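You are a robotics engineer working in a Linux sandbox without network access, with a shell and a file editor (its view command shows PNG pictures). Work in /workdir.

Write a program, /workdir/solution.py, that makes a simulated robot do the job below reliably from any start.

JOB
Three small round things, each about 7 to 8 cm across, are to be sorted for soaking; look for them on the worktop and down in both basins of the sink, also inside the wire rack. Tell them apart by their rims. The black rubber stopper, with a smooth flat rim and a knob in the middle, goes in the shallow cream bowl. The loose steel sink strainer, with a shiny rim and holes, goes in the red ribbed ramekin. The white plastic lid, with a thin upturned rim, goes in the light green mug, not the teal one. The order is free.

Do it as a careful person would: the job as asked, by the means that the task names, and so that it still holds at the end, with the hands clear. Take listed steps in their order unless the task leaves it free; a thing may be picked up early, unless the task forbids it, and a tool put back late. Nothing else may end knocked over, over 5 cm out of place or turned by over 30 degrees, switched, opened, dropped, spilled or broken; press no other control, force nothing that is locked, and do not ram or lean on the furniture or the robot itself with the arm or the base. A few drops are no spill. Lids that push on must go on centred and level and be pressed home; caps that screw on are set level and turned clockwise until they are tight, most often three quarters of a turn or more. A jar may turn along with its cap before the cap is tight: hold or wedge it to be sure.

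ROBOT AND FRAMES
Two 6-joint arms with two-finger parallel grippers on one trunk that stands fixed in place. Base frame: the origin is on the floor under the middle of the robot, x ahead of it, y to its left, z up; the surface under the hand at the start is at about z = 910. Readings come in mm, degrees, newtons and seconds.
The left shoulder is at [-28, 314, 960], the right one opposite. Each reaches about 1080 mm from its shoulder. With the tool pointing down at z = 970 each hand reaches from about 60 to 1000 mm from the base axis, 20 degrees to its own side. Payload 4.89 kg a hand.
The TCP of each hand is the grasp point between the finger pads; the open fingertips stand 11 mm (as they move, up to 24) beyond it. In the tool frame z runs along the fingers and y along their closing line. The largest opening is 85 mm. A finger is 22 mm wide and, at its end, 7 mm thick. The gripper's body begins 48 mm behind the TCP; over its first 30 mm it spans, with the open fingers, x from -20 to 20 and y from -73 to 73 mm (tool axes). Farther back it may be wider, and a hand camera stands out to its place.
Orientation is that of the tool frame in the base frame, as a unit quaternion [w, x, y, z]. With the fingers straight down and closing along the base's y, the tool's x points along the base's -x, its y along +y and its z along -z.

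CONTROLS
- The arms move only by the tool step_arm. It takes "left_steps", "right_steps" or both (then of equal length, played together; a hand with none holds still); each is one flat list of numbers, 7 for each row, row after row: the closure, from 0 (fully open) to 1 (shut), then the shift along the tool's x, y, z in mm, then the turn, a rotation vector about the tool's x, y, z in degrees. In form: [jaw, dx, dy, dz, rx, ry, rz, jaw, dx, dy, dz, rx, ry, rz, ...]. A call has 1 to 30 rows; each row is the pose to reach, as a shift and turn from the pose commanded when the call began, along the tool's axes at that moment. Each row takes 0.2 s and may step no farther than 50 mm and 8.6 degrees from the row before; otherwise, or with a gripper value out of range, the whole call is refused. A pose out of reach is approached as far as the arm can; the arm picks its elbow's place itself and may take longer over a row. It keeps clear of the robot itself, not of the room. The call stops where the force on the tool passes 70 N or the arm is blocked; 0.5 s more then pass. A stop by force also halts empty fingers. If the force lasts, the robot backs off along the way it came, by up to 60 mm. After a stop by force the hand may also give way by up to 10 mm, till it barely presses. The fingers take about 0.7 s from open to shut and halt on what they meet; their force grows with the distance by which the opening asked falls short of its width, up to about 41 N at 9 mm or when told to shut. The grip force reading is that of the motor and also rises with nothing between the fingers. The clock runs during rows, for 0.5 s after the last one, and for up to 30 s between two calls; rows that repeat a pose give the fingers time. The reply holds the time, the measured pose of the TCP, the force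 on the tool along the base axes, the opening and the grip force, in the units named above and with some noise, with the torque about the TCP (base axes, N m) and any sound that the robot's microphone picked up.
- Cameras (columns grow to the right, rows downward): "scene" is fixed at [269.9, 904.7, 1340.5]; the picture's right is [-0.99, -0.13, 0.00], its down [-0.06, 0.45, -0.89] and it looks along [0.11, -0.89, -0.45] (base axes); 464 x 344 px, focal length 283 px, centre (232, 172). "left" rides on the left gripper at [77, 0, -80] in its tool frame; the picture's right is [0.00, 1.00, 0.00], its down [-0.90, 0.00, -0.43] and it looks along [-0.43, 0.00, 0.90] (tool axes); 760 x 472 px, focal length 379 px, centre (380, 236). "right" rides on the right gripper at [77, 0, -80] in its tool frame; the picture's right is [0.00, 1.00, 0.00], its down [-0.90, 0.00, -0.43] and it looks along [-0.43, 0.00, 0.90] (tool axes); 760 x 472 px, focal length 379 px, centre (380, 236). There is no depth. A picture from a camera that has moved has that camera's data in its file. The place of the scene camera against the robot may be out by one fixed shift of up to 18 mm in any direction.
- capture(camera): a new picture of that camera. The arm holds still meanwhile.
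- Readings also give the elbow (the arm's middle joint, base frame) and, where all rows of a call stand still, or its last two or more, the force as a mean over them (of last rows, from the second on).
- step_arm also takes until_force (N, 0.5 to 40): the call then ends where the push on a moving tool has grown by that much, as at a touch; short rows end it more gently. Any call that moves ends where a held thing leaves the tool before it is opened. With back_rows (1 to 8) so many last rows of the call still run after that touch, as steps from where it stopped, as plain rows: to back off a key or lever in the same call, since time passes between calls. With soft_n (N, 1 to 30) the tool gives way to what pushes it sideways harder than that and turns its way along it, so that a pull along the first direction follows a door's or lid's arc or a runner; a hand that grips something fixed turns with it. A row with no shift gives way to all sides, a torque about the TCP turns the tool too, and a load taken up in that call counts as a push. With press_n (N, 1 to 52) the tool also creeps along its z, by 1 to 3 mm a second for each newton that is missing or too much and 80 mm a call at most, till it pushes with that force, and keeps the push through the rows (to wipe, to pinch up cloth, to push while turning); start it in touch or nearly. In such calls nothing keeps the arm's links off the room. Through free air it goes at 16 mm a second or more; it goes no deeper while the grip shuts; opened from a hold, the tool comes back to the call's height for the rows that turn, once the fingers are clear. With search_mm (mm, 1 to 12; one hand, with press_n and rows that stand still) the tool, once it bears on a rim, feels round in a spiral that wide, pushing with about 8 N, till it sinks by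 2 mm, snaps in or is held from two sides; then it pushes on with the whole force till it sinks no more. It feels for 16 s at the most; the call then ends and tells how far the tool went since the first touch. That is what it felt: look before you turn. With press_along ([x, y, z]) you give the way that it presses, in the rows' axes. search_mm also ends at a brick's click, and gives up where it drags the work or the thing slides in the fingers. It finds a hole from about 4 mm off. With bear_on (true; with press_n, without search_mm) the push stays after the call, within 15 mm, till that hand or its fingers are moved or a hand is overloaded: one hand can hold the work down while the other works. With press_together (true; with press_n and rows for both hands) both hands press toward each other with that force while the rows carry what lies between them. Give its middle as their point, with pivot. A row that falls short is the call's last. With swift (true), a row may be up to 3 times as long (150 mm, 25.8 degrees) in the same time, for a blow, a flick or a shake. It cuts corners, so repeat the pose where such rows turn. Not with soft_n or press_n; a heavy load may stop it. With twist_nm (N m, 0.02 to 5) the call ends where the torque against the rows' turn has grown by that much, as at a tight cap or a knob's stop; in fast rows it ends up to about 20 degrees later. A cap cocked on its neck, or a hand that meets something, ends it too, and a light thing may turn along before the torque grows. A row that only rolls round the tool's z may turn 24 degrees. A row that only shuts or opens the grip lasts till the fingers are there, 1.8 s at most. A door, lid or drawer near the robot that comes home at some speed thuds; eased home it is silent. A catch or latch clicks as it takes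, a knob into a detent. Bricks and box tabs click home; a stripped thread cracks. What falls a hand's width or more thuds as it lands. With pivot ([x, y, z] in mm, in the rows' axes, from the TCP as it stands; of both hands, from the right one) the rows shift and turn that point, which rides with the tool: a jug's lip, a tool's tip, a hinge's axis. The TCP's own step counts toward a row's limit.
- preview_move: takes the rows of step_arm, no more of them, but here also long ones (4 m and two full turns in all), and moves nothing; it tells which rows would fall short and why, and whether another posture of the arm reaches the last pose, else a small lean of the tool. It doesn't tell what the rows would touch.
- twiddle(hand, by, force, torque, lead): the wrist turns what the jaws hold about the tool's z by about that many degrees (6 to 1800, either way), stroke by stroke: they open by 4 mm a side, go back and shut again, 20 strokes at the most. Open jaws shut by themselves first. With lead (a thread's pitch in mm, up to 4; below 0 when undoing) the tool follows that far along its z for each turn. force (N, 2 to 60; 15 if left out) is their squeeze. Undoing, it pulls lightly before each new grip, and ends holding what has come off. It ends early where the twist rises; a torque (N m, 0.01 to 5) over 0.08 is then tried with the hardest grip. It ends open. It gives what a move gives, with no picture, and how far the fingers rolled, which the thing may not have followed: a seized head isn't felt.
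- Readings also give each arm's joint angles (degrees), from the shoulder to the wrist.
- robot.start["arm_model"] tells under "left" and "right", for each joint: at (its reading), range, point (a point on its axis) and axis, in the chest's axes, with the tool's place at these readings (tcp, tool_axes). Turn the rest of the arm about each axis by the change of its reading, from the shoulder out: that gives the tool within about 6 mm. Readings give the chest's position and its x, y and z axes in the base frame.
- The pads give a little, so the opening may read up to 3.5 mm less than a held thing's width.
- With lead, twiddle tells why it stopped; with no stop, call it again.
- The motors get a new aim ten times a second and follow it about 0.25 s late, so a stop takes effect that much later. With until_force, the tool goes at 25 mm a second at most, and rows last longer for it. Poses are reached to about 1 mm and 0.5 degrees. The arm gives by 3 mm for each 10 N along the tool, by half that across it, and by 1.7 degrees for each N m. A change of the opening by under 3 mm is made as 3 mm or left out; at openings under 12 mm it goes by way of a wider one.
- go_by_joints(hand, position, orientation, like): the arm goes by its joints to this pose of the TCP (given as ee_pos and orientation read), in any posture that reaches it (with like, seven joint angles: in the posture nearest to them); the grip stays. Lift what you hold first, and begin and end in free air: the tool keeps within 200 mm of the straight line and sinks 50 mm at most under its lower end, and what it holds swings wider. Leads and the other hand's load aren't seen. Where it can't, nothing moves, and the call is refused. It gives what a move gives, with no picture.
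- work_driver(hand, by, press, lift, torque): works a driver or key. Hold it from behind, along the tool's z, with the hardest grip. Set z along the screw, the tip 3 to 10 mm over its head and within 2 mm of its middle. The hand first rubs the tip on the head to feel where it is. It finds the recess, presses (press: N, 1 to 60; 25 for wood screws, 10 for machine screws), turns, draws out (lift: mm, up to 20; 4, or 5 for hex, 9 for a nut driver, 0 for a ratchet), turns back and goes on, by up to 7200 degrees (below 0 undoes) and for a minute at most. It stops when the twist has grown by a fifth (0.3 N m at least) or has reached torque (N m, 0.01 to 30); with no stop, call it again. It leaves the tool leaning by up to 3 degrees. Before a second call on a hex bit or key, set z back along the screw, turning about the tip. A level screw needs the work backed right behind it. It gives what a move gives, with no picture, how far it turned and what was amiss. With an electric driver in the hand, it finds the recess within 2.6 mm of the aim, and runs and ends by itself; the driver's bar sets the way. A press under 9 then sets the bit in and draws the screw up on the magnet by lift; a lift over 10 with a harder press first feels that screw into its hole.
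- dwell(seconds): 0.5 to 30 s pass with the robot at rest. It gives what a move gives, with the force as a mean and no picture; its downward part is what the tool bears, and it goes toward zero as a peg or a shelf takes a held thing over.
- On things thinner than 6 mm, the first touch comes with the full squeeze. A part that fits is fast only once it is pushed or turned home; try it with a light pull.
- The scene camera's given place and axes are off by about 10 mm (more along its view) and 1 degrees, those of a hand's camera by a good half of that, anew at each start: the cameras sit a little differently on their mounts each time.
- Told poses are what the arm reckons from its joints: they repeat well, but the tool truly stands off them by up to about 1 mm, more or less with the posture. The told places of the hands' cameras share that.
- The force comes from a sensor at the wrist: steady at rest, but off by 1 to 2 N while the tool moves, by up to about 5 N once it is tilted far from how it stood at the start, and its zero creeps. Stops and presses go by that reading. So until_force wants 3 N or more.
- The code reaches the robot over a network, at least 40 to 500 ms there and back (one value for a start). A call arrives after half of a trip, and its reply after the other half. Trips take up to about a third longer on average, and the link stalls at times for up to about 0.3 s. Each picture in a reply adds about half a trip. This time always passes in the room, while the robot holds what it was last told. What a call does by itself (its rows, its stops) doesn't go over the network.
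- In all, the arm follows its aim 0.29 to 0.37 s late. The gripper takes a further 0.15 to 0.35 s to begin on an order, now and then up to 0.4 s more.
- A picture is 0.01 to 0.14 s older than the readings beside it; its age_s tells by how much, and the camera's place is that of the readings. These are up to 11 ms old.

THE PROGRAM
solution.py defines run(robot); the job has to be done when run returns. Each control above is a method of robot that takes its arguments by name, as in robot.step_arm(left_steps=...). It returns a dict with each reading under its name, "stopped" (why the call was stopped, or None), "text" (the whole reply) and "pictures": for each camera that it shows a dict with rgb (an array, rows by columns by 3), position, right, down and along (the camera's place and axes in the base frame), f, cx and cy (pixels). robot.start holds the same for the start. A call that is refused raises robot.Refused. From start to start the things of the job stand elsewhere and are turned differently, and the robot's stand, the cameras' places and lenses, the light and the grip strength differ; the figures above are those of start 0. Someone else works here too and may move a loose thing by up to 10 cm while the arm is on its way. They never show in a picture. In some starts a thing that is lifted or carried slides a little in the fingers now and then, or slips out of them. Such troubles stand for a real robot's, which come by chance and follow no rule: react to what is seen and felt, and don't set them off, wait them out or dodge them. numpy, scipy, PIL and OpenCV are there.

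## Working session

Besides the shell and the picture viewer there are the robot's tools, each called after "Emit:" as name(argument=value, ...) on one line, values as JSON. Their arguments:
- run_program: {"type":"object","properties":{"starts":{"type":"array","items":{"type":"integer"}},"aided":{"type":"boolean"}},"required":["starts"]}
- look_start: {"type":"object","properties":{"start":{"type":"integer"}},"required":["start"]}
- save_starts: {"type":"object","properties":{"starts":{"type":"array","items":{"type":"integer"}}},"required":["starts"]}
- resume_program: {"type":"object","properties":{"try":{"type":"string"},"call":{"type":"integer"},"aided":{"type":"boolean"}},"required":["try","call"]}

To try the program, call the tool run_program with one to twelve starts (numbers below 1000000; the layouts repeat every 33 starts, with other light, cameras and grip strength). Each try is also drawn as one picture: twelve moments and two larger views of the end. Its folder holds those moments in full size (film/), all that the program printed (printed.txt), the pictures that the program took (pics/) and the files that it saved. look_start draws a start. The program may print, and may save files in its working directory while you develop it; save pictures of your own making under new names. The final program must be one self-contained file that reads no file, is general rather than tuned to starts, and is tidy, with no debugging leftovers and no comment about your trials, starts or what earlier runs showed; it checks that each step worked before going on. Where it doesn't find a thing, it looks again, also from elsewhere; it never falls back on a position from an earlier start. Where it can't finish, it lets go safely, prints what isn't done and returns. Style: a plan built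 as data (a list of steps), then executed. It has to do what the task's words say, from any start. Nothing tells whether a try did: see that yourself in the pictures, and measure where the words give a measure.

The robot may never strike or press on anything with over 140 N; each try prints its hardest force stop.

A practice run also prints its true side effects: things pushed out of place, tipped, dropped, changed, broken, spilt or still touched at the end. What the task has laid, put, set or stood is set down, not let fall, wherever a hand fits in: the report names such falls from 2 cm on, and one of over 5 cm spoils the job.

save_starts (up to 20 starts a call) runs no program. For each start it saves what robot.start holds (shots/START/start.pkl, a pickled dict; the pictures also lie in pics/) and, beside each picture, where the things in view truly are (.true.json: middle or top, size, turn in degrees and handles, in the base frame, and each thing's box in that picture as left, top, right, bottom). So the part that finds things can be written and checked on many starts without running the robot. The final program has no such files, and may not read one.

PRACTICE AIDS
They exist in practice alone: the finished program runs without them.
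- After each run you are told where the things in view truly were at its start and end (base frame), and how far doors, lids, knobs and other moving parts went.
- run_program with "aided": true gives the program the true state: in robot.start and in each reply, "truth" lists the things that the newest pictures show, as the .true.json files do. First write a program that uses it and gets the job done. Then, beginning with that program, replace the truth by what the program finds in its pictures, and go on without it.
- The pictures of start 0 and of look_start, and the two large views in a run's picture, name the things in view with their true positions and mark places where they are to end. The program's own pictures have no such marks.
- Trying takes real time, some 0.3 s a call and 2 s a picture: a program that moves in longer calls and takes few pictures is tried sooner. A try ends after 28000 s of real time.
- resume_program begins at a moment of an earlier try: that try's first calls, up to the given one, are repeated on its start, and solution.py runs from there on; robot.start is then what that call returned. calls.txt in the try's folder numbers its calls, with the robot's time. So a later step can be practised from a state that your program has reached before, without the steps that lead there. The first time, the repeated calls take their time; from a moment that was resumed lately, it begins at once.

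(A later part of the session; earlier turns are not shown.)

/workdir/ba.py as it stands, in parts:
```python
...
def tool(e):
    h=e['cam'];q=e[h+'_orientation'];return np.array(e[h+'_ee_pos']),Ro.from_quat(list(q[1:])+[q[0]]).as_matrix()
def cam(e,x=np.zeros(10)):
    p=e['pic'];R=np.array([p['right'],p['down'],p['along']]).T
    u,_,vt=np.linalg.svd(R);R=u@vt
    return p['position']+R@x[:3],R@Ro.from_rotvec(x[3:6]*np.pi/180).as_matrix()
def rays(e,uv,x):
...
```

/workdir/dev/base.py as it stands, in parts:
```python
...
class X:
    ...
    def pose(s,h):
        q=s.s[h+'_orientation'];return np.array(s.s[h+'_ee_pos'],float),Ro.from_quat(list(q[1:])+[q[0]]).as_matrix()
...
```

View /workdir/v/a.png

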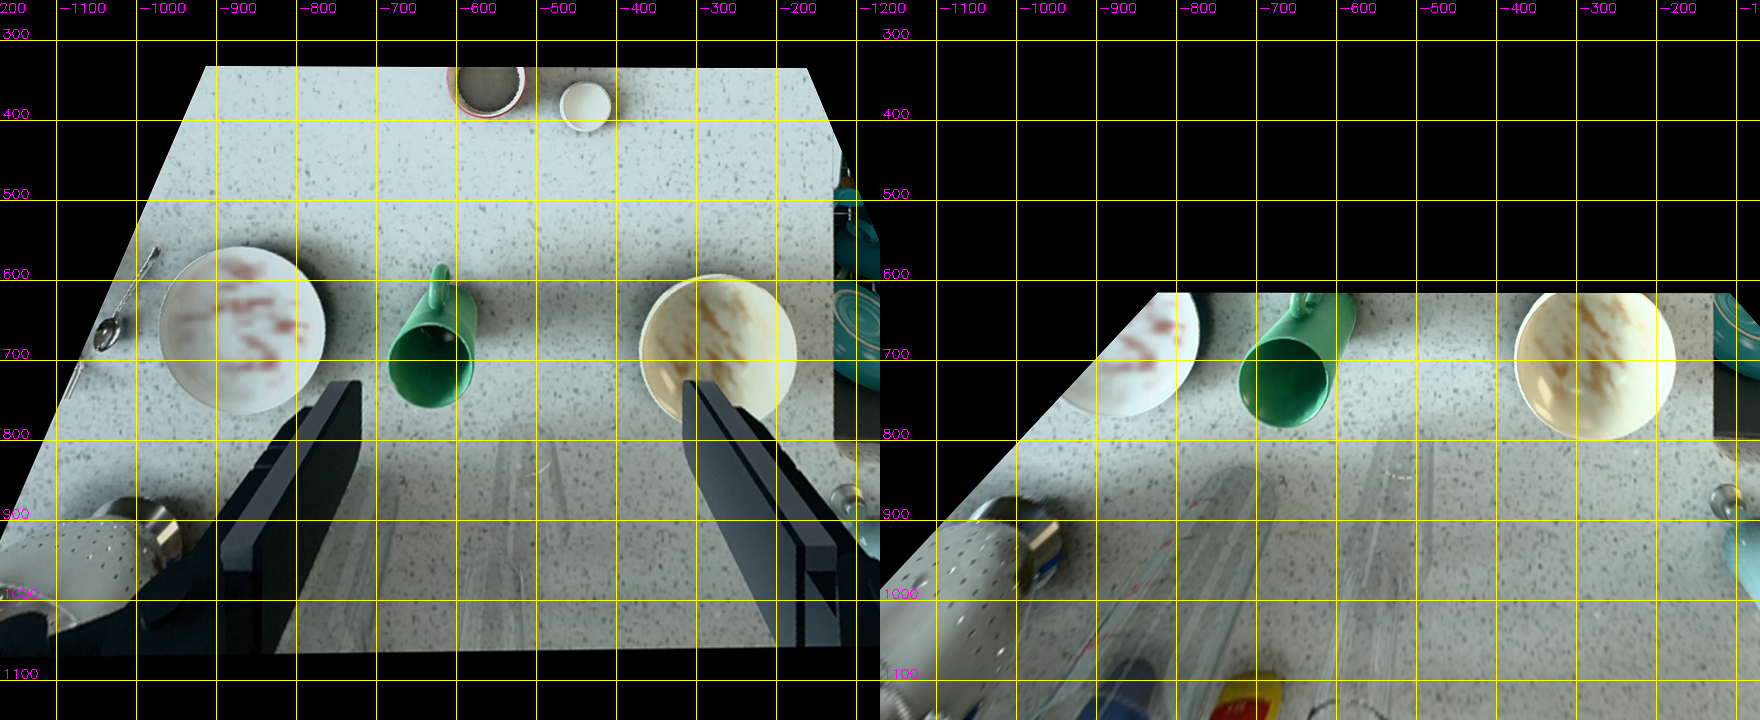

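```bash
cd /workdir; mkdir -p src; cat > src/p1_model.py <<'E'
"""Sort the sink stopper, the sink strainer and the plastic lid into their dishes.

Lengths are in mm. Poses are in the robot's base frame. The kitchen is described in the
sink's frame: the origin is the middle of the sink's front edge, the first axis runs to the
back, the second to the left. Every loose thing of the job is found in the pictures.
"""
import itertools
from dataclasses import dataclass

import cv2
import numpy as np
from scipy import ndimage, optimize
from scipy.spatial.transform import Rotation

UP = np.array([0.0, 0.0, 1.0])

# ---------------------------------------------------------------- the kitchen and its things

WORKTOP, WORKTOP_UNDERSIDE, WORKTOP_FRONT = 910.0, 880.0, -122.0
SINK_LENGTH, SINK_HALF_WIDTH, BASIN_FLOOR, DIVIDER_TOP = 460.0, 390.0, 638.0, 772.0
RACK_MIDDLE, RACK_HALF, RACK_FLOOR, RACK_TOP = (224.0, -189.0), (189.0, 158.0), 655.0, 755.0
DRAIN, DRAIN_RADIUS = (330.0, 156.0), 42.0

# Room that the arms leave alone, as capsules (one end, other end, radius).
KEEP_OUT = [
    ((513, 0, 910), (513, 0, 1210), 40),         # tap: riser, arc, spout and lever
    ((513, 0, 1210), (480, 8, 1280), 32),
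    ((480, 8, 1280), (416, 25, 1303), 32),
    ((416, 25, 1303), (345, 43, 1270), 32),
    ((345, 43, 1270), (303, 54, 1170), 34),
    ((513, 0, 1070), (453, -107, 1131), 28),
    ((520, -290, 915), (520, 370, 915), 65),     # ledge behind the sink
    ((530, 367, 910), (510, 367, 1000), 50),     # soap dispenser
    ((720, 230, 950), (720, 230, 960), 150),     # fruit bowl
    ((602, -346, 910), (602, -346, 1100), 80),   # vase and flowers
    ((602, -346, 1300), (602, -346, 1380), 185),
    ((428, -773, 910), (428, -773, 985), 55),    # back row of the worktop
    ((608, -810, 910), (608, -810, 1030), 60),
    ((518, -983, 910), (518, -983, 1040), 80),
    ((548, -1263, 910), (548, -1263, 980), 160),
    ((860, -1300, 1000), (860, -600, 1000), 190),
]


@dataclass(frozen=True)
class Thing:
    """A thing to be sorted, and how the fingers take it. Heights count from its foot."""
    name: str
    radius: float
    height: float
    width: float       # between the pads
    opening: float     # on the way in and out
    grip_z: float      # middle of the part that is gripped
    tips_z: float      # lowest point of the fingertips
    side_lean: int     # degrees that the tool may lean along its closing line
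    slack: float       # degrees that the thing may be off level when it is let go


@dataclass(frozen=True)
class Dish:
    """A dish on the worktop. Heights count from the worktop."""
    name: str
    radius: float
    height: float
    handle: float      # how far anything stands out beyond the rim
    seat_z: float      # where the foot of its thing is when the fingers open
    narrow: bool       # too narrow for the fingers with the thing between them


STOPPER = Thing("sink stopper", 40.5, 25, 39, 60, 17, 8.5, 0, 12)
STRAINER = Thing("sink strainer", 41, 31, 12, 23, 25, 10.5, 15, 8)
LID = Thing("plastic lid", 31, 10, 62, 80, 6, 1.5, 0, 45)
BOWL = Dish("cream bowl", 87, 45, 0, 8, False)
RAMEKIN = Dish("red ramekin", 44.5, 46, 0, 24, False)
MUG = Dish("light green mug", 42.5, 90, 40, 90, True)

PLAN = [
    {"step": "find_sink"},
    {"step": "survey", "hand": "right"},
    {"step": "survey", "hand": "left"},
    {"step": "sort", "thing": LID, "dish": MUG},
    {"step": "sort", "thing": STOPPER, "dish": BOWL},
    {"step": "sort", "thing": STRAINER, "dish": RAMEKIN},
    {"step": "review"},
]


class Trouble(Exception):
    """A step did not go as planned."""


# ---------------------------------------------------------------- geometry

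def norm(v):
    return np.linalg.norm(v, axis=-1)


def dot(u, v):
    return np.sum(u * v, axis=-1)


def turn_z(angle):
    return Rotation.from_rotvec([0, 0, angle]).as_matrix()


def tool_axes(angles):
    """Tool axes for rows of (yaw, pitch, roll) in degrees; all zero is straight down."""
    turned = Rotation.from_euler("ZYX", np.asarray(angles) * [1, -1, 1], degrees=True)
    return turned.as_matrix() * [-1, 1, -1]


def capsule_distance(points, a, b, radius):
    line, rel = b - a, points - a
    t = np.clip(dot(rel, line) / dot(line, line), 0, 1)
    return norm(rel - t[..., None] * line) - radius


def corner_distance(u, v):
    """Signed distance to the solid where both u and v are negative."""
    return np.hypot(np.maximum(u, 0), np.maximum(v, 0)) + np.minimum(np.maximum(u, v), 0)


def circle(radius, count):
    angle = np.arange(count) * 2 * np.pi / count
    return radius * np.column_stack([np.cos(angle), np.sin(angle), np.zeros(count)])


# ---------------------------------------------------------------- the arms

def link_angle(gap):
    return np.arcsin((gap / 2 - 5.65) / 57.4)


def finger_reach(gap):
    """How far the fingertips stand beyond the TCP at this opening."""
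    return 57.4 * np.cos(link_angle(gap)) - 32.9


def hand_balls(gap):
    """The hand as balls (x, y, z, radius) in its tool frame, without the very fingertips."""
    tip, swing = finger_reach(gap), link_angle(85.3) - link_angle(gap)
    knuckle = np.array([30.6 + 31.5 * np.cos(swing) + 4.1 * np.sin(swing),
                        -83.5 + 31.5 * np.sin(swing) - 4.1 * np.cos(swing)])
    joint = np.array([gap / 2 + 25.5, tip - 51])
    finger = [(gap / 2 + 7, tip - 20), (gap / 2 + 8, tip - 35), (gap / 2 + 10, tip - 48)]
    finger += list(np.linspace(joint, knuckle, 5))
    balls = [(x, side * y, z, 8) for y, z in finger for side in (-1, 1) for x in (-6, 6)]
    balls += [(0, y, z, 21) for y, z in ((0, -65), (-22, -82), (22, -82), (-24, -100), (24, -100))]
    balls += [(0, 0, z, 43) for z in (-128, -155, -190, -225, -262)]
    balls += [(81, 0, -100, 24), (52, 0, -115, 12), (-45, 0, -95, 21), (-45, 0, -114, 21)]
    return np.array(balls, float)


@dataclass
class Hold:
    """A held thing with its foot and its upright axis in the tool frame."""
    thing: Thing
    foot: np.ndarray
    axes: np.ndarray

    def balls(self):
        ring = circle(self.thing.radius - 12, 10) + 12 * UP
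        return np.column_stack([self.foot + ring @ self.axes.T, np.full(len(ring), 12.0)])


class Arm:
    """One arm. A posture is (bearing, upper arm, forearm, wrist link, side lean, spin) in rad."""
    UPPER, FORE, WRIST, TOOL, OFFSET = 425.0, 392.0, 100.0, 242.0, 134.0
    TRAVEL = np.array([650.0, 550.0, 400.0, 220.0, 220.0, 70.0])    # mm of motion for each rad

    def __init__(self, name, start):
        self.name = name
        self.side = 1 if name == "left" else -1
        self.base = np.add(start["chest position"], start["arm_model"][name]["point"][0])
        self.mount = np.zeros(6)    # correction of the camera's told place and axes
        self.closure = 0.0
        self.hold = None
        self.read(start)

    def read(self, reply):
        w, x, y, z = reply[self.name + "_orientation"]
        self.tcp = np.array(reply[self.name + "_ee_pos"], float)
        self.axes = Rotation.from_quat([x, y, z, w]).as_matrix()
        self.gap = float(np.clip(reply[self.name + "_finger_gap"], 0, 85.3))
        self.posture = self.solve(self.tcp, self.axes)[0]

    @staticmethod
    def plane(bearing):
        out = np.stack([np.cos(bearing), np.sin(bearing), 0 * bearing], -1)
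        return out, np.cross(UP, out)

    def chain(self, posture):
        """The links as capsules, the TCP and the tool axes."""
        out, left = self.plane(posture[..., 0])
        sin, cos = np.sin(posture)[..., None], np.cos(posture)[..., None]
        upper, fore, link = (out * sin[..., i, :] + UP * cos[..., i, :] for i in (1, 2, 3))
        inward = -self.side * left
        z = np.cross(left, link) * cos[..., 4, :] - inward * sin[..., 4, :]
        x = -link * cos[..., 5, :] + np.cross(z, link) * sin[..., 5, :]
        shoulder = self.base + 138 * inward
        elbow = self.base + 7 * inward + self.UPPER * upper
        wrist = elbow + self.FORE * fore
        bend = wrist + (self.OFFSET - 7) * inward
        head = bend + self.WRIST * link
        links = [(shoulder, elbow + 131 * inward, 58), (elbow, elbow + 140 * inward, 64),
                 (elbow, wrist, 50), (wrist - 20 * inward, bend, 50), (bend - 10 * link, head, 50)]
        return links, head + self.TOOL * z, np.stack([x, np.cross(z, x), z], -1)

    def solve(self, tcp, axes):
        """The elbow-up posture for each pose, and whether the joints allow it."""
        x, z = axes[..., 0], axes[..., 2]
        head = tcp - self.TOOL * z - self.base
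        span = np.maximum(np.hypot(head[..., 0], head[..., 1]), self.OFFSET)
        bearing = np.arctan2(head[..., 1], head[..., 0]) + self.side * np.arcsin(self.OFFSET / span)
        out, left = self.plane(bearing)
        lean = np.arcsin(self.side * dot(z, left))
        pitch = np.arctan2(-z[..., 2], dot(z, out))
        link = out * np.sin(pitch)[..., None] + UP * np.cos(pitch)[..., None]
        spin = np.arctan2(dot(x, np.cross(z, link)), -dot(x, link))
        r, h = dot(head - self.WRIST * link, out), dot(head - self.WRIST * link, UP)
        cos = (r * r + h * h - self.UPPER ** 2 - self.FORE ** 2) / (2 * self.UPPER * self.FORE)
        bend = np.arccos(np.clip(cos, -1, 1))
        upper = np.arctan2(r, h) - np.arctan2(self.FORE * np.sin(bend),
                                              self.UPPER + self.FORE * np.cos(bend))
        posture = np.stack([bearing, upper, upper + bend, pitch, lean, spin], -1)
        return posture, self.allows(posture) & (span > self.OFFSET + 25)

    @staticmethod
    def allows(posture):
        bearing, upper, fore, pitch, lean, spin = np.degrees(np.moveaxis(posture, -1, 0))
        return ((abs(bearing) < 130) & (abs(upper - 15) < 85) & (abs(fore - upper - 84) < 72)
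                & (abs(pitch - 90) < 65) & (abs(lean) < 50) & (abs(spin) < 170))

    def capsules(self):
        """The whole arm as it stands, for the other arm to keep off."""
        links, tcp, axes = self.chain(self.posture)
        return links + [(tcp - 30 * axes[:, 2], tcp - self.TOOL * axes[:, 2], 95),
                        (self.base - 160 * UP, self.base + 10 * UP, 75)]

    def clearance(self, posture, room, gap, hold=None):
        """The least distance from the arm and its load to anything else, for each posture."""
        links, tcp, axes = self.chain(posture)
        balls = hand_balls(gap) if hold is None else np.vstack([hand_balls(gap), hold.balls()])
        hand = tcp[:, None] + balls[:, :3] @ np.swapaxes(axes, 1, 2)
        points, radii = [hand], [balls[:, 3]]
        for (a, b, radius), count, first in zip(links, (4, 2, 10, 5, 4), (0.4, 0, 0, 0, 0)):
            points.append(np.stack([a + t * (b - a) for t in np.linspace(first, 1, count)], 1))
            radii.append(np.full(count, radius))
        free = np.min(room.distance(np.concatenate(points, 1), self) - np.concatenate(radii), 1)
        shoulder, elbow, radius = links[0]
        own = [(shoulder[:, None], elbow[:, None], radius + 10),
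               (self.base, shoulder[:, None], 75), (self.base - 160 * UP, self.base, 80)]
        for capsule in own:
            free = np.minimum(free, np.min(capsule_distance(hand, *capsule) - balls[:, 3], 1))
        return free


# ---------------------------------------------------------------- what the arms must not touch

class Room:
    """The kitchen as far as it is known: the sink's place, the things seen, the rack's load."""
    CELL, GRID_CORNER, GRID_SHAPE = 4.0, np.array([0.0, -390.0, 650.0]), (116, 98, 60)

    def __init__(self, arms):
        self.arms = arms
        self.places = {}        # thing or dish -> its foot
        self.in_hand = None     # the thing being taken or carried, which is no obstacle
        self.rack_load = None   # distance to what lies in the rack, on a grid
        self.set_sink((0, 0, 0))

    def set_sink(self, pose):
        self.sink = np.array(pose, float)
        self.origin, self.axes = np.array([pose[0], pose[1], 0.0]), turn_z(pose[2])

    def to_sink(self, points):
        return (points - self.origin) @ self.axes

    def to_base(self, points):
        return np.asarray(points, float) @ self.axes.T + self.origin

    def zone_floor(self, point):
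        """The height of what a thing at this place stands on."""
        a, b, _ = self.to_sink(point)
        if not (0 < a < SINK_LENGTH and abs(b) < SINK_HALF_WIDTH):
            return WORKTOP
        return BASIN_FLOOR if b > 0 else RACK_FLOOR

    def furniture_distance(self, points):
        a, b, z = np.moveaxis(self.to_sink(points), -1, 0)
        inset = 3 + 20 * np.clip((WORKTOP_UNDERSIDE - z) / 240, 0, 1)
        wall = np.minimum(np.minimum(a, SINK_LENGTH - a), SINK_HALF_WIDTH - abs(b)) - inset
        top = corner_distance(np.maximum(wall, WORKTOP_FRONT - a), z - WORKTOP)
        divider = corner_distance(abs(b) - 20, z - DIVIDER_TOP - 3)
        return np.minimum(np.minimum(top, divider), z - BASIN_FLOOR)

    def rack_distance(self, local):
        u, v = (abs(local[..., i] - RACK_MIDDLE[i]) - RACK_HALF[i] for i in (0, 1))
        outside = np.maximum(np.maximum(u, v), (u + v + 38) / np.sqrt(2))
        slope = 0.22 * np.maximum(RACK_TOP - local[..., 2], 0)
        free = corner_distance(abs(outside + slope) - 2, local[..., 2] - RACK_TOP)
        if self.rack_load is None:
            return np.minimum(free, corner_distance(outside, local[..., 2] - RACK_TOP - 80))
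        cell = np.moveaxis((local - self.GRID_CORNER) / self.CELL, -1, 0)
        load = ndimage.map_coordinates(self.rack_load, cell, order=1, mode="constant", cval=99)
        return np.minimum(free, load)

    def distance(self, points, arm=None):
        """The distance from each point to the nearest obstacle, the other arm included."""
        local = self.to_sink(points)
        free = np.minimum(self.furniture_distance(points), 99)
        low = local[..., 2] < WORKTOP
        free[low] = np.minimum(free[low], self.rack_distance(local[low]))
        capsules = [(self.to_base(a), self.to_base(b), radius) for a, b, radius in KEEP_OUT]
        capsules.append((700 * UP, 1700 * UP, 70))    # the robot's mast
        capsules += [c for other in self.arms if arm not in (None, other) for c in other.capsules()]
        for a, b, radius in capsules:
            near = np.all(abs(points - (a + b) / 2) < abs(b - a) / 2 + radius + 99, -1)
            free[near] = np.minimum(free[near], capsule_distance(points[near], a, b, radius))
        for item, foot in self.places.items():
            if item is self.in_hand:
                continue
            r, rise = norm(points[..., :2] - foot[:2]), points[..., 2] - foot[2] - item.height
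            if isinstance(item, Thing):
                free = np.minimum(free, corner_distance(r - item.radius, rise))
                continue
            hollow = item.radius - 4 - r
            free = np.minimum(free, corner_distance(np.maximum(hollow, r - item.radius), rise))
            beside = np.maximum(hollow, r - item.radius - item.handle)
            free = np.minimum(free, corner_distance(beside, rise + 10))
        return free


def find_route(arm, goal, room, gap, margin=30.0):
    """Postures that lead from where the arm is to the goal without touching anything."""
    start = arm.posture
    ends = np.minimum(arm.clearance(np.array([start, goal]), room, gap, arm.hold), margin) - 2
    hand_ends = room.to_sink(arm.chain(np.array([start, goal]))[1])
    front = min(WORKTOP_FRONT + 40, hand_ends[:, 0].min() - 10) if arm.hold else -np.inf

    def length(a, b):
        return norm((a - b) * Arm.TRAVEL)

    def passable(way):
        wanted = np.minimum(ends[0] + 0.12 * length(way, start), ends[1] + 0.12 * length(way, goal))
        free = arm.clearance(way, room, gap, arm.hold) >= np.minimum(wanted, margin)
        return free & (room.to_sink(arm.chain(way)[1])[:, 0] > front)

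    def straight(a, b):
        return passable(np.linspace(a, b, int(length(a, b) / 18) + 2)).all()

    if straight(start, goal):
        return [goal]
    rng = np.random.default_rng(0)
    for spread in (90, 180, 320):
        share = np.clip(rng.uniform(-0.4, 1.4, (500, 1)), 0, 1)
        noise = rng.normal(0, spread, (500, 6)) * [1, 1, 1, 0.12, 0.12, 0.08] / Arm.TRAVEL
        vias = start + share * (goal - start) + noise
        vias = vias[Arm.allows(vias) & passable(vias)]
        vias = vias[np.argsort(length(vias, start) + length(vias, goal))][:150]
        firsts, lasts = [], []
        for via in vias:
            first, last = straight(start, via), straight(via, goal)
            if first and last:
                return [via, goal]
            firsts += [via] * int(first)
            lasts += [via] * int(last)
        pairs = sorted(itertools.product(firsts, lasts),
                       key=lambda p: length(start, p[0]) + length(*p) + length(p[1], goal))
        for first, last in pairs[:300]:
            if straight(first, last):
                return [first, last, goal]
    raise Trouble(f"the {arm.name} arm has no free way")


E
cat > src/p2_view.py <<'E'
# ---------------------------------------------------------------- pictures

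class View:
    """A picture with its camera; a hand's picture knows what the hand itself hides."""

    def __init__(self, picture, arm=None):
        self.rgb, self.arm = picture["rgb"], arm
        self.focal = picture["f"]
        self.centre = np.array([picture["cx"], picture["cy"]]) - 0.5
        self.told_place = np.array(picture["position"], float)
        told = np.column_stack([picture["right"], picture["down"], picture["along"]])
        self.told_axes = Rotation.from_matrix(told).as_matrix()
        if arm:
            self.tcp, self.tool, self.gap, self.hold = arm.tcp, arm.axes, arm.gap, arm.hold

    def camera(self, mount=None):
        if mount is None:
            mount = self.arm.mount if self.arm else np.zeros(6)
        twist = Rotation.from_rotvec(mount[3:], degrees=True).as_matrix()
        return self.told_place + self.told_axes @ mount[:3], self.told_axes @ twist

    def project(self, points):
        place, axes = self.camera()
        rel = (points - place) @ axes
        return self.centre + self.focal * rel[..., :2] / np.maximum(rel[..., 2:], 1)

    def on_plane(self, pixels, z, mount=None):
        place, axes = self.camera(mount)
        rays = np.column_stack([(pixels - self.centre) / self.focal, np.ones(len(pixels))]) @ axes.T
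        return place + rays * (z - place[2]) / rays[:, 2:]

    def unhidden(self, with_load=False):
        """The pixels that show neither the fingers nor what they hold."""
        mask = np.ones(self.rgb.shape[:2], np.uint8)
        if not self.arm:
            return mask
        pad = 1.5 if self.arm.mount.any() else 10
        tip, half = finger_reach(self.gap), self.gap / 2
        sections = [(11, half, half + 8, tip), (11, half, half + 15, tip - 7),
                    (12, half, half + 16, tip - 36), (15, half - 1, half + 35, tip - 46),
                    (19, max(half - 22, 0), 76, -60)]
        solids = [np.array([(sx * (x + pad), side * y, z + pad) for x, y0, y1, z in pair
                            for sx in (-1, 1) for y in (y0 - pad, y1 + pad)])
                  for pair in zip(sections, sections[1:]) for side in (-1, 1)]
        if self.hold and not with_load:
            rim = circle(self.hold.thing.radius + 4, 24)
            body = np.vstack([rim - 4 * UP, rim + self.hold.thing.height * UP])
            solids.append(self.hold.foot + body @ self.hold.axes.T)
        for solid in solids:
            pixels = np.clip(self.project(self.tcp + solid @ self.tool.T), -3000, 3000)
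            cv2.fillConvexPoly(mask, cv2.convexHull(pixels.astype(np.int32)), 0)
        return mask

    def sample(self, points, with_load=False):
        """The colours at a grid of points, and which of them are in sight."""
        pixels = np.clip(self.project(points), -9, 9999).astype(np.float32)
        colour = cv2.remap(self.rgb, pixels, None, cv2.INTER_CUBIC, borderMode=cv2.BORDER_REPLICATE)
        seen = cv2.remap(self.unhidden(with_load), pixels, None, cv2.INTER_NEAREST)
        return colour.astype(np.float32), seen > 0


def level_grid(a_range, b_range, z, step):
    a, b = np.meshgrid(np.arange(*a_range, step), np.arange(*b_range, step), indexing="ij")
    return np.dstack([a, b, np.full(a.shape, z)]).astype(float)


def blur(image, sigma):
    return cv2.GaussianBlur(image, (0, 0), sigma)


def slide(image, kernel):
    return cv2.filter2D(image.astype(np.float32), -1, kernel.astype(np.float32),
                        borderType=cv2.BORDER_CONSTANT)


def peak(score):
    """The row and column of a map's highest point, to a fraction of a cell."""
    i, j = np.unravel_index(np.argmax(score), score.shape)
    padded = np.pad(score, 1, mode="edge")
    lines = padded[i:i + 3, j + 1], padded[i + 1, j:j + 3]
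    return np.array([i, j]) + [0.5 * (a - c) / min(a - 2 * b + c, -1e-9) for a, b, c in lines]


def on_worktop(local, inset=0.0):
    a, b = local[..., 0], local[..., 1]
    hole = corner_distance(abs(a - SINK_LENGTH / 2) - SINK_LENGTH / 2, abs(b) - SINK_HALF_WIDTH)
    return (hole > inset) & (a > WORKTOP_FRONT + inset)


def spot_sink(views):
    """The sink's rough pose: where a dark opening of its size lies in a bright worktop."""
    step = 10
    grid = level_grid((-600, 1800), (-1300, 1900), WORKTOP, step)
    evidence = np.zeros(grid.shape[:2], np.float32)
    for view in views:
        colour, seen = view.sample(grid)
        seen &= norm(grid - view.told_place) < 1400
        level = np.log(colour.min(-1) + 10)
        evidence += seen * np.clip(3 * (level - np.percentile(level[seen], 90) + 0.5), -1, 1)
    offsets = level_grid((-700, 701), (-700, 701), 0, step)
    middle, best = np.array([SINK_LENGTH / 2, 0, 0]), (-np.inf, None)
    for yaw in np.radians(np.arange(-75, 76, 2.5)):
        local = offsets @ turn_z(yaw) + middle
        a, b = local[..., 0], abs(local[..., 1])
        around = (a > WORKTOP_FRONT) & (a < SINK_LENGTH) & (b < SINK_HALF_WIDTH + 120)
        score = slide(evidence, around * np.where(on_worktop(local), 1.0, -0.6))
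        if score.max() > best[0]:
            origin = grid[0, 0] + np.append(peak(score) * step, 0) - turn_z(yaw) @ middle
            best = score.max(), (origin[0], origin[1], yaw)
    return np.array(best[1])


def fit_sink(views, pose, widths):
    """Refine the sink's pose on the edges between the bright worktop and the dark basins."""
    along_a, along_b = np.arange(40, SINK_LENGTH - 40, 10), np.arange(-350, 351, 10)
    edge = [(0, b, -1, 0) for b in along_b]
    edge += [(a, s * SINK_HALF_WIDTH, 0, s) for a in along_a for s in (-1, 1)]
    edge = np.array(edge, float)
    edge, outward = np.pad(edge[:, :2], ((0, 0), (0, 1))), np.pad(edge[:, 2:], ((0, 0), (0, 1)))
    images = [(view, np.log(blur(view.rgb.min(-1).astype(np.float32), 1) + 10), view.unhidden())
              for view in views]

    def mismatch(x, width):
        axes = turn_z(x[2] / 400)
        rim, normal = edge @ axes.T + [x[0], x[1], 0], outward @ axes.T
        total = 0.0
        for view, level, mask in images:
            face_seen = dot(view.camera()[0] - rim, normal) < 0
            line = rim + np.where(face_seen, WORKTOP_UNDERSIDE, WORKTOP)[:, None] * UP
            steps = np.array([-1, -0.6, -0.2, 0.2, 0.6, 1])[:, None, None] * width
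            pixels = np.clip(view.project(line + steps * normal), -9, 9999).astype(np.float32)
            values = cv2.remap(level, pixels, None, cv2.INTER_LINEAR)
            seen = cv2.remap(mask, pixels, None, cv2.INTER_NEAREST).all(0)
            total -= np.sum(seen * np.tanh(values[3:].mean(0) - values[:3].mean(0)))
        return total

    x = pose * [1, 1, 400]
    for width in widths:
        simplex = x + np.vstack([np.zeros(3), np.eye(3) * width / 2])
        x = optimize.minimize(mismatch, x, (width,), "Nelder-Mead",
                              options={"initial_simplex": simplex, "xatol": 0.2, "fatol": 0.2}).x
    return x / [1, 1, 400]


def speckle_matches(views, room, reach):
    """Pixels in pairs of views that show the same speckles of the worktop."""
    half = 22
    local = level_grid((WORKTOP_FRONT, 460), (-1050, 0), WORKTOP, 1)
    grid, flats = room.to_base(local), []
    for view in views:
        colour, seen = view.sample(grid)
        level = np.log(colour.mean(-1) + 20)
        usable = seen & on_worktop(local, 12) & (norm(grid - view.camera()[0]) < 650)
        flats.append((view, np.clip(blur(level, 1.2) - blur(level, 4), -0.04, 0.04),
                      ndimage.minimum_filter(usable, 2 * half + 9)))
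    border, matches = half + reach, []
    for (one, flat_1, ok_1), (two, flat_2, ok_2) in itertools.combinations(flats, 2):
        found = []
        for i in range(border, grid.shape[0] - border, 36):
            for j in range(border, grid.shape[1] - border, 36):
                if not (ok_1[i, j] and ok_2[i, j]):
                    continue
                patch = flat_1[i - half:i + half + 1, j - half:j + half + 1]
                area = flat_2[i - border:i + border + 1, j - border:j + border + 1]
                score = cv2.matchTemplate(area, patch, cv2.TM_CCOEFF_NORMED)
                if score.max() > 0.6:
                    shift = room.axes @ np.append(peak(score) - reach, 0)
                    found.append((one.project(grid[i, j]), two.project(grid[i, j] + shift)))
        if len(found) >= 5:
            matches.append((one, two, *np.swapaxes(found, 0, 1)))
    return matches


def calibrate(arm, views, room):
    """Correct the hand camera's mount so that its views of the worktop agree; True if they do."""
    for reach, scales in ((30, (6, 2, 0.7)), (5, (0.4,))):
        matches = speckle_matches(views, room, reach)
        if len(matches) < 3:
            return False

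        def errors(mount):
            gaps = [one.on_plane(p, WORKTOP, mount) - two.on_plane(q, WORKTOP, mount)
                    for one, two, p, q in matches]
            return np.concatenate([np.vstack(gaps)[:, :2].ravel(), mount / [30, 30, 30, 3, 3, 3]])

        for scale in scales:
            arm.mount = optimize.least_squares(errors, arm.mount, loss="cauchy", f_scale=scale).x
    return np.sum(abs(errors(arm.mount)) < 0.6) > max(100, 0.5 * len(errors(arm.mount)))


E
cat > common.py <<'E'
import json,pickle,glob,numpy as np
def load(parts=None):
    import types,sys
    m=types.ModuleType('sol');sys.modules['sol']=m
    exec(compile(''.join(open(f).read() for f in sorted(glob.glob('/workdir/src/p*.py'))),'sol','exec'),m.__dict__);return m
def truth(s):
    s%=33;T={}
    for c in ('scene','left','right'):
        for t in json.load(open(f'/workdir/shots/{s}/pics/000_{c}.true.json'))['things']:T[t['name']]=t
    a=np.radians(T["sink strainer"]["yaw"]+90);R=np.array([[np.cos(a),-np.sin(a)],[np.sin(a),np.cos(a)]])
    o=np.array(T['sink strainer']['centre'][:2])-R@[265,-290];return T,np.array([*o,a])
def feet(T):
    F={}
    for n,k in(('sink stopper',)*2,('sink strainer',)*2,('plastic lid',)*2,('cream bowl',)*2,('red ramekin','ramekin'),('light green mug','green mug')):
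        if k not in T:continue
        t=T[k];p=np.array(t['centre'][:2]+[t['foot_top_z'][0]])
        if k=='green mug':a=np.radians(t['yaw']);p[:2]-=18.5*np.array([np.cos(a),np.sin(a)])
        F[n]=p
    return F
E
cat > t1.py <<'E'
from common import *
import time
S=load()
for s in range(40):
    d=pickle.load(open(f'shots/{s}/start.pkl','rb'));T,k=truth(s)
    A={h:S.Arm(h,d) for h in('left','right')};t=time.time()
    V=[S.View(p,A.get(c)) for c,p in d['pictures'].items()]
    p=S.spot_sink(V);p2=S.fit_sink(V,p,(40,20))
    f=lambda p:np.round((p-k)*[1,1,57.3],1)
    a=A['left' if s%2 else 'right'];_,tcp,ax=a.chain(a.posture)
    print(s,f(p),f(p2),round(time.time()-t,1),np.round(np.degrees(a.posture),1) if s<2 else '',round(abs(tcp-a.tcp).max()+abs(ax-a.axes).max(),3))
E
python3 t1.py
```

```text
0 [-7.8 -1.1  2.5] [-9.4  5.6  1.8] 2.1 [-33.2  -9.9  70.8  89.9  -0.1  33.2] 0.0
1 [ -7.6 -22.9   2.5] [-3.6 -2.   0. ] 1.9 [-29.7  -3.9  72.4  90.    0.   29.7] 0.0
2 [20.9  5.9 -2.5] [ 2.8  2.5 -0.5] 1.9  0.0
3 [ 5.3  9.4 -2.5] [-1.5 -9.7 -0.1] 1.9  0.0
4 [1.7 3.3 0. ] [-0.8 16.6 -1. ] 2.0  0.0
5 [ -1.9 -21.4   0. ] [-11.3 -23.5   0.1] 1.9  0.0
6 [  5.3 -32.7   0. ] [1.4 7.6 0.2] 2.1  0.0
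7 [-19.7  -6.7   2.5] [-15.    1.4   0.2] 1.9  0.0
8 [-15.3   0.4   2.5] [-10.5  48.6   0.5] 1.6  0.0
9 [-1.7 37.6  0. ] [-9.1 39.1  1. ] 1.8  0.0
10 [ -9.1 -23.6   2.5] [ -4.4 -21.5   0.3] 1.9  0.0
11 [21.4 15.2 -2.5] [-1.9  1.5  0.7] 2.0  0.0
12 [  3.4 -13.8   2.5] [-1.4 -3.4  0.4] 2.1  0.0
13 [-16.9   3.3   0. ] [-11.1  -0.3  -0.1] 1.8  0.0
14 [ 12.9 -17.    2.5] [ 8.  44.2  0.2] 2.1  0.0
15 [-15.3   8.9   2.5] [-10.3  20.1   0.4] 2.1  0.0
16 [-6.8  0.3  0. ] [-4.9  0.7  0.1] 1.8  0.0
17 [-1.8  9.6  2.5] [ -7.2 -12.9   0.6] 1.7  0.0
18 [  0.9 -13.6   2.5] [ 2.3  6.  -0.2] 1.8  0.0
19 [ -7.9 -17.6   2.5] [ -5.3 -12.1   0.9] 1.9  0.0
20 [-1.5  7.1 -2.5] [-9.   4.2 -0.7] 1.8  0.0
21 [-16.2 -14.3   2.5] [-6.5 -7.4  0.5] 1.7  0.0
22 [-13.2 -10.7   2.5] [-10.2  -4.5   0.8] 2.0  0.0
23 [17.2 -3.8  2.5] [ 3.  -2.6 -0.3] 2.0  0.0
24 [-5.4 12.6  2.5] [ 3.4 30.5  0. ] 1.8  0.0
25 [-0.5 -1.9  0. ] [-3.2  7.9 -0.1] 1.7  0.0
26 [12.5  5.8  0. ] [ 6.9  8.3 -0.5] 1.6  0.0
27 [11.5  7.8 -2.5] [-6.   9.5 -0.5] 1.5  0.0
28 [-3.5 -6.   2.5] [ 8.   2.8 -0.3] 1.9  0.0
29 [  5.  -14.8   2.5] [ 8.6  5.8 -0.4] 1.7  0.0
30 [ 8.3 -3.2  0. ] [ 2.   3.8 -0.1] 1.8  0.0
31 [ 5.6 -5.1  0. ] [ -1.  -16.7   1. ] 1.9  0.0
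32 [ -3.5 -14.5   0. ] [-7.9 -7.3  0.1] 1.8  0.0
33 [ -6.7 -11.6   2.5] [-6.7 -9.6  0.6] 1.7  0.0
34 [ 2.1 13.6  0. ] [4.4 1.  0.1] 2.1  0.0
35 [ 6.6  1.3 -2.5] [ 1.2  0.2 -1.6] 2.2  0.0
36 [17.  24.7  0. ] [ 7.9 21.3 -0.6] 2.2  0.0
37 [-0.7  5.7  0. ] [-0.1 -0.9  0.9] 2.2  0.0
38 [11.6  8.6  0. ] [ 5.2 16.5 -0.6] 1.8  0.0
39 [ -1.5 -11.2   2.5] [6.5 5.3 0.4] 1.7  0.0
```

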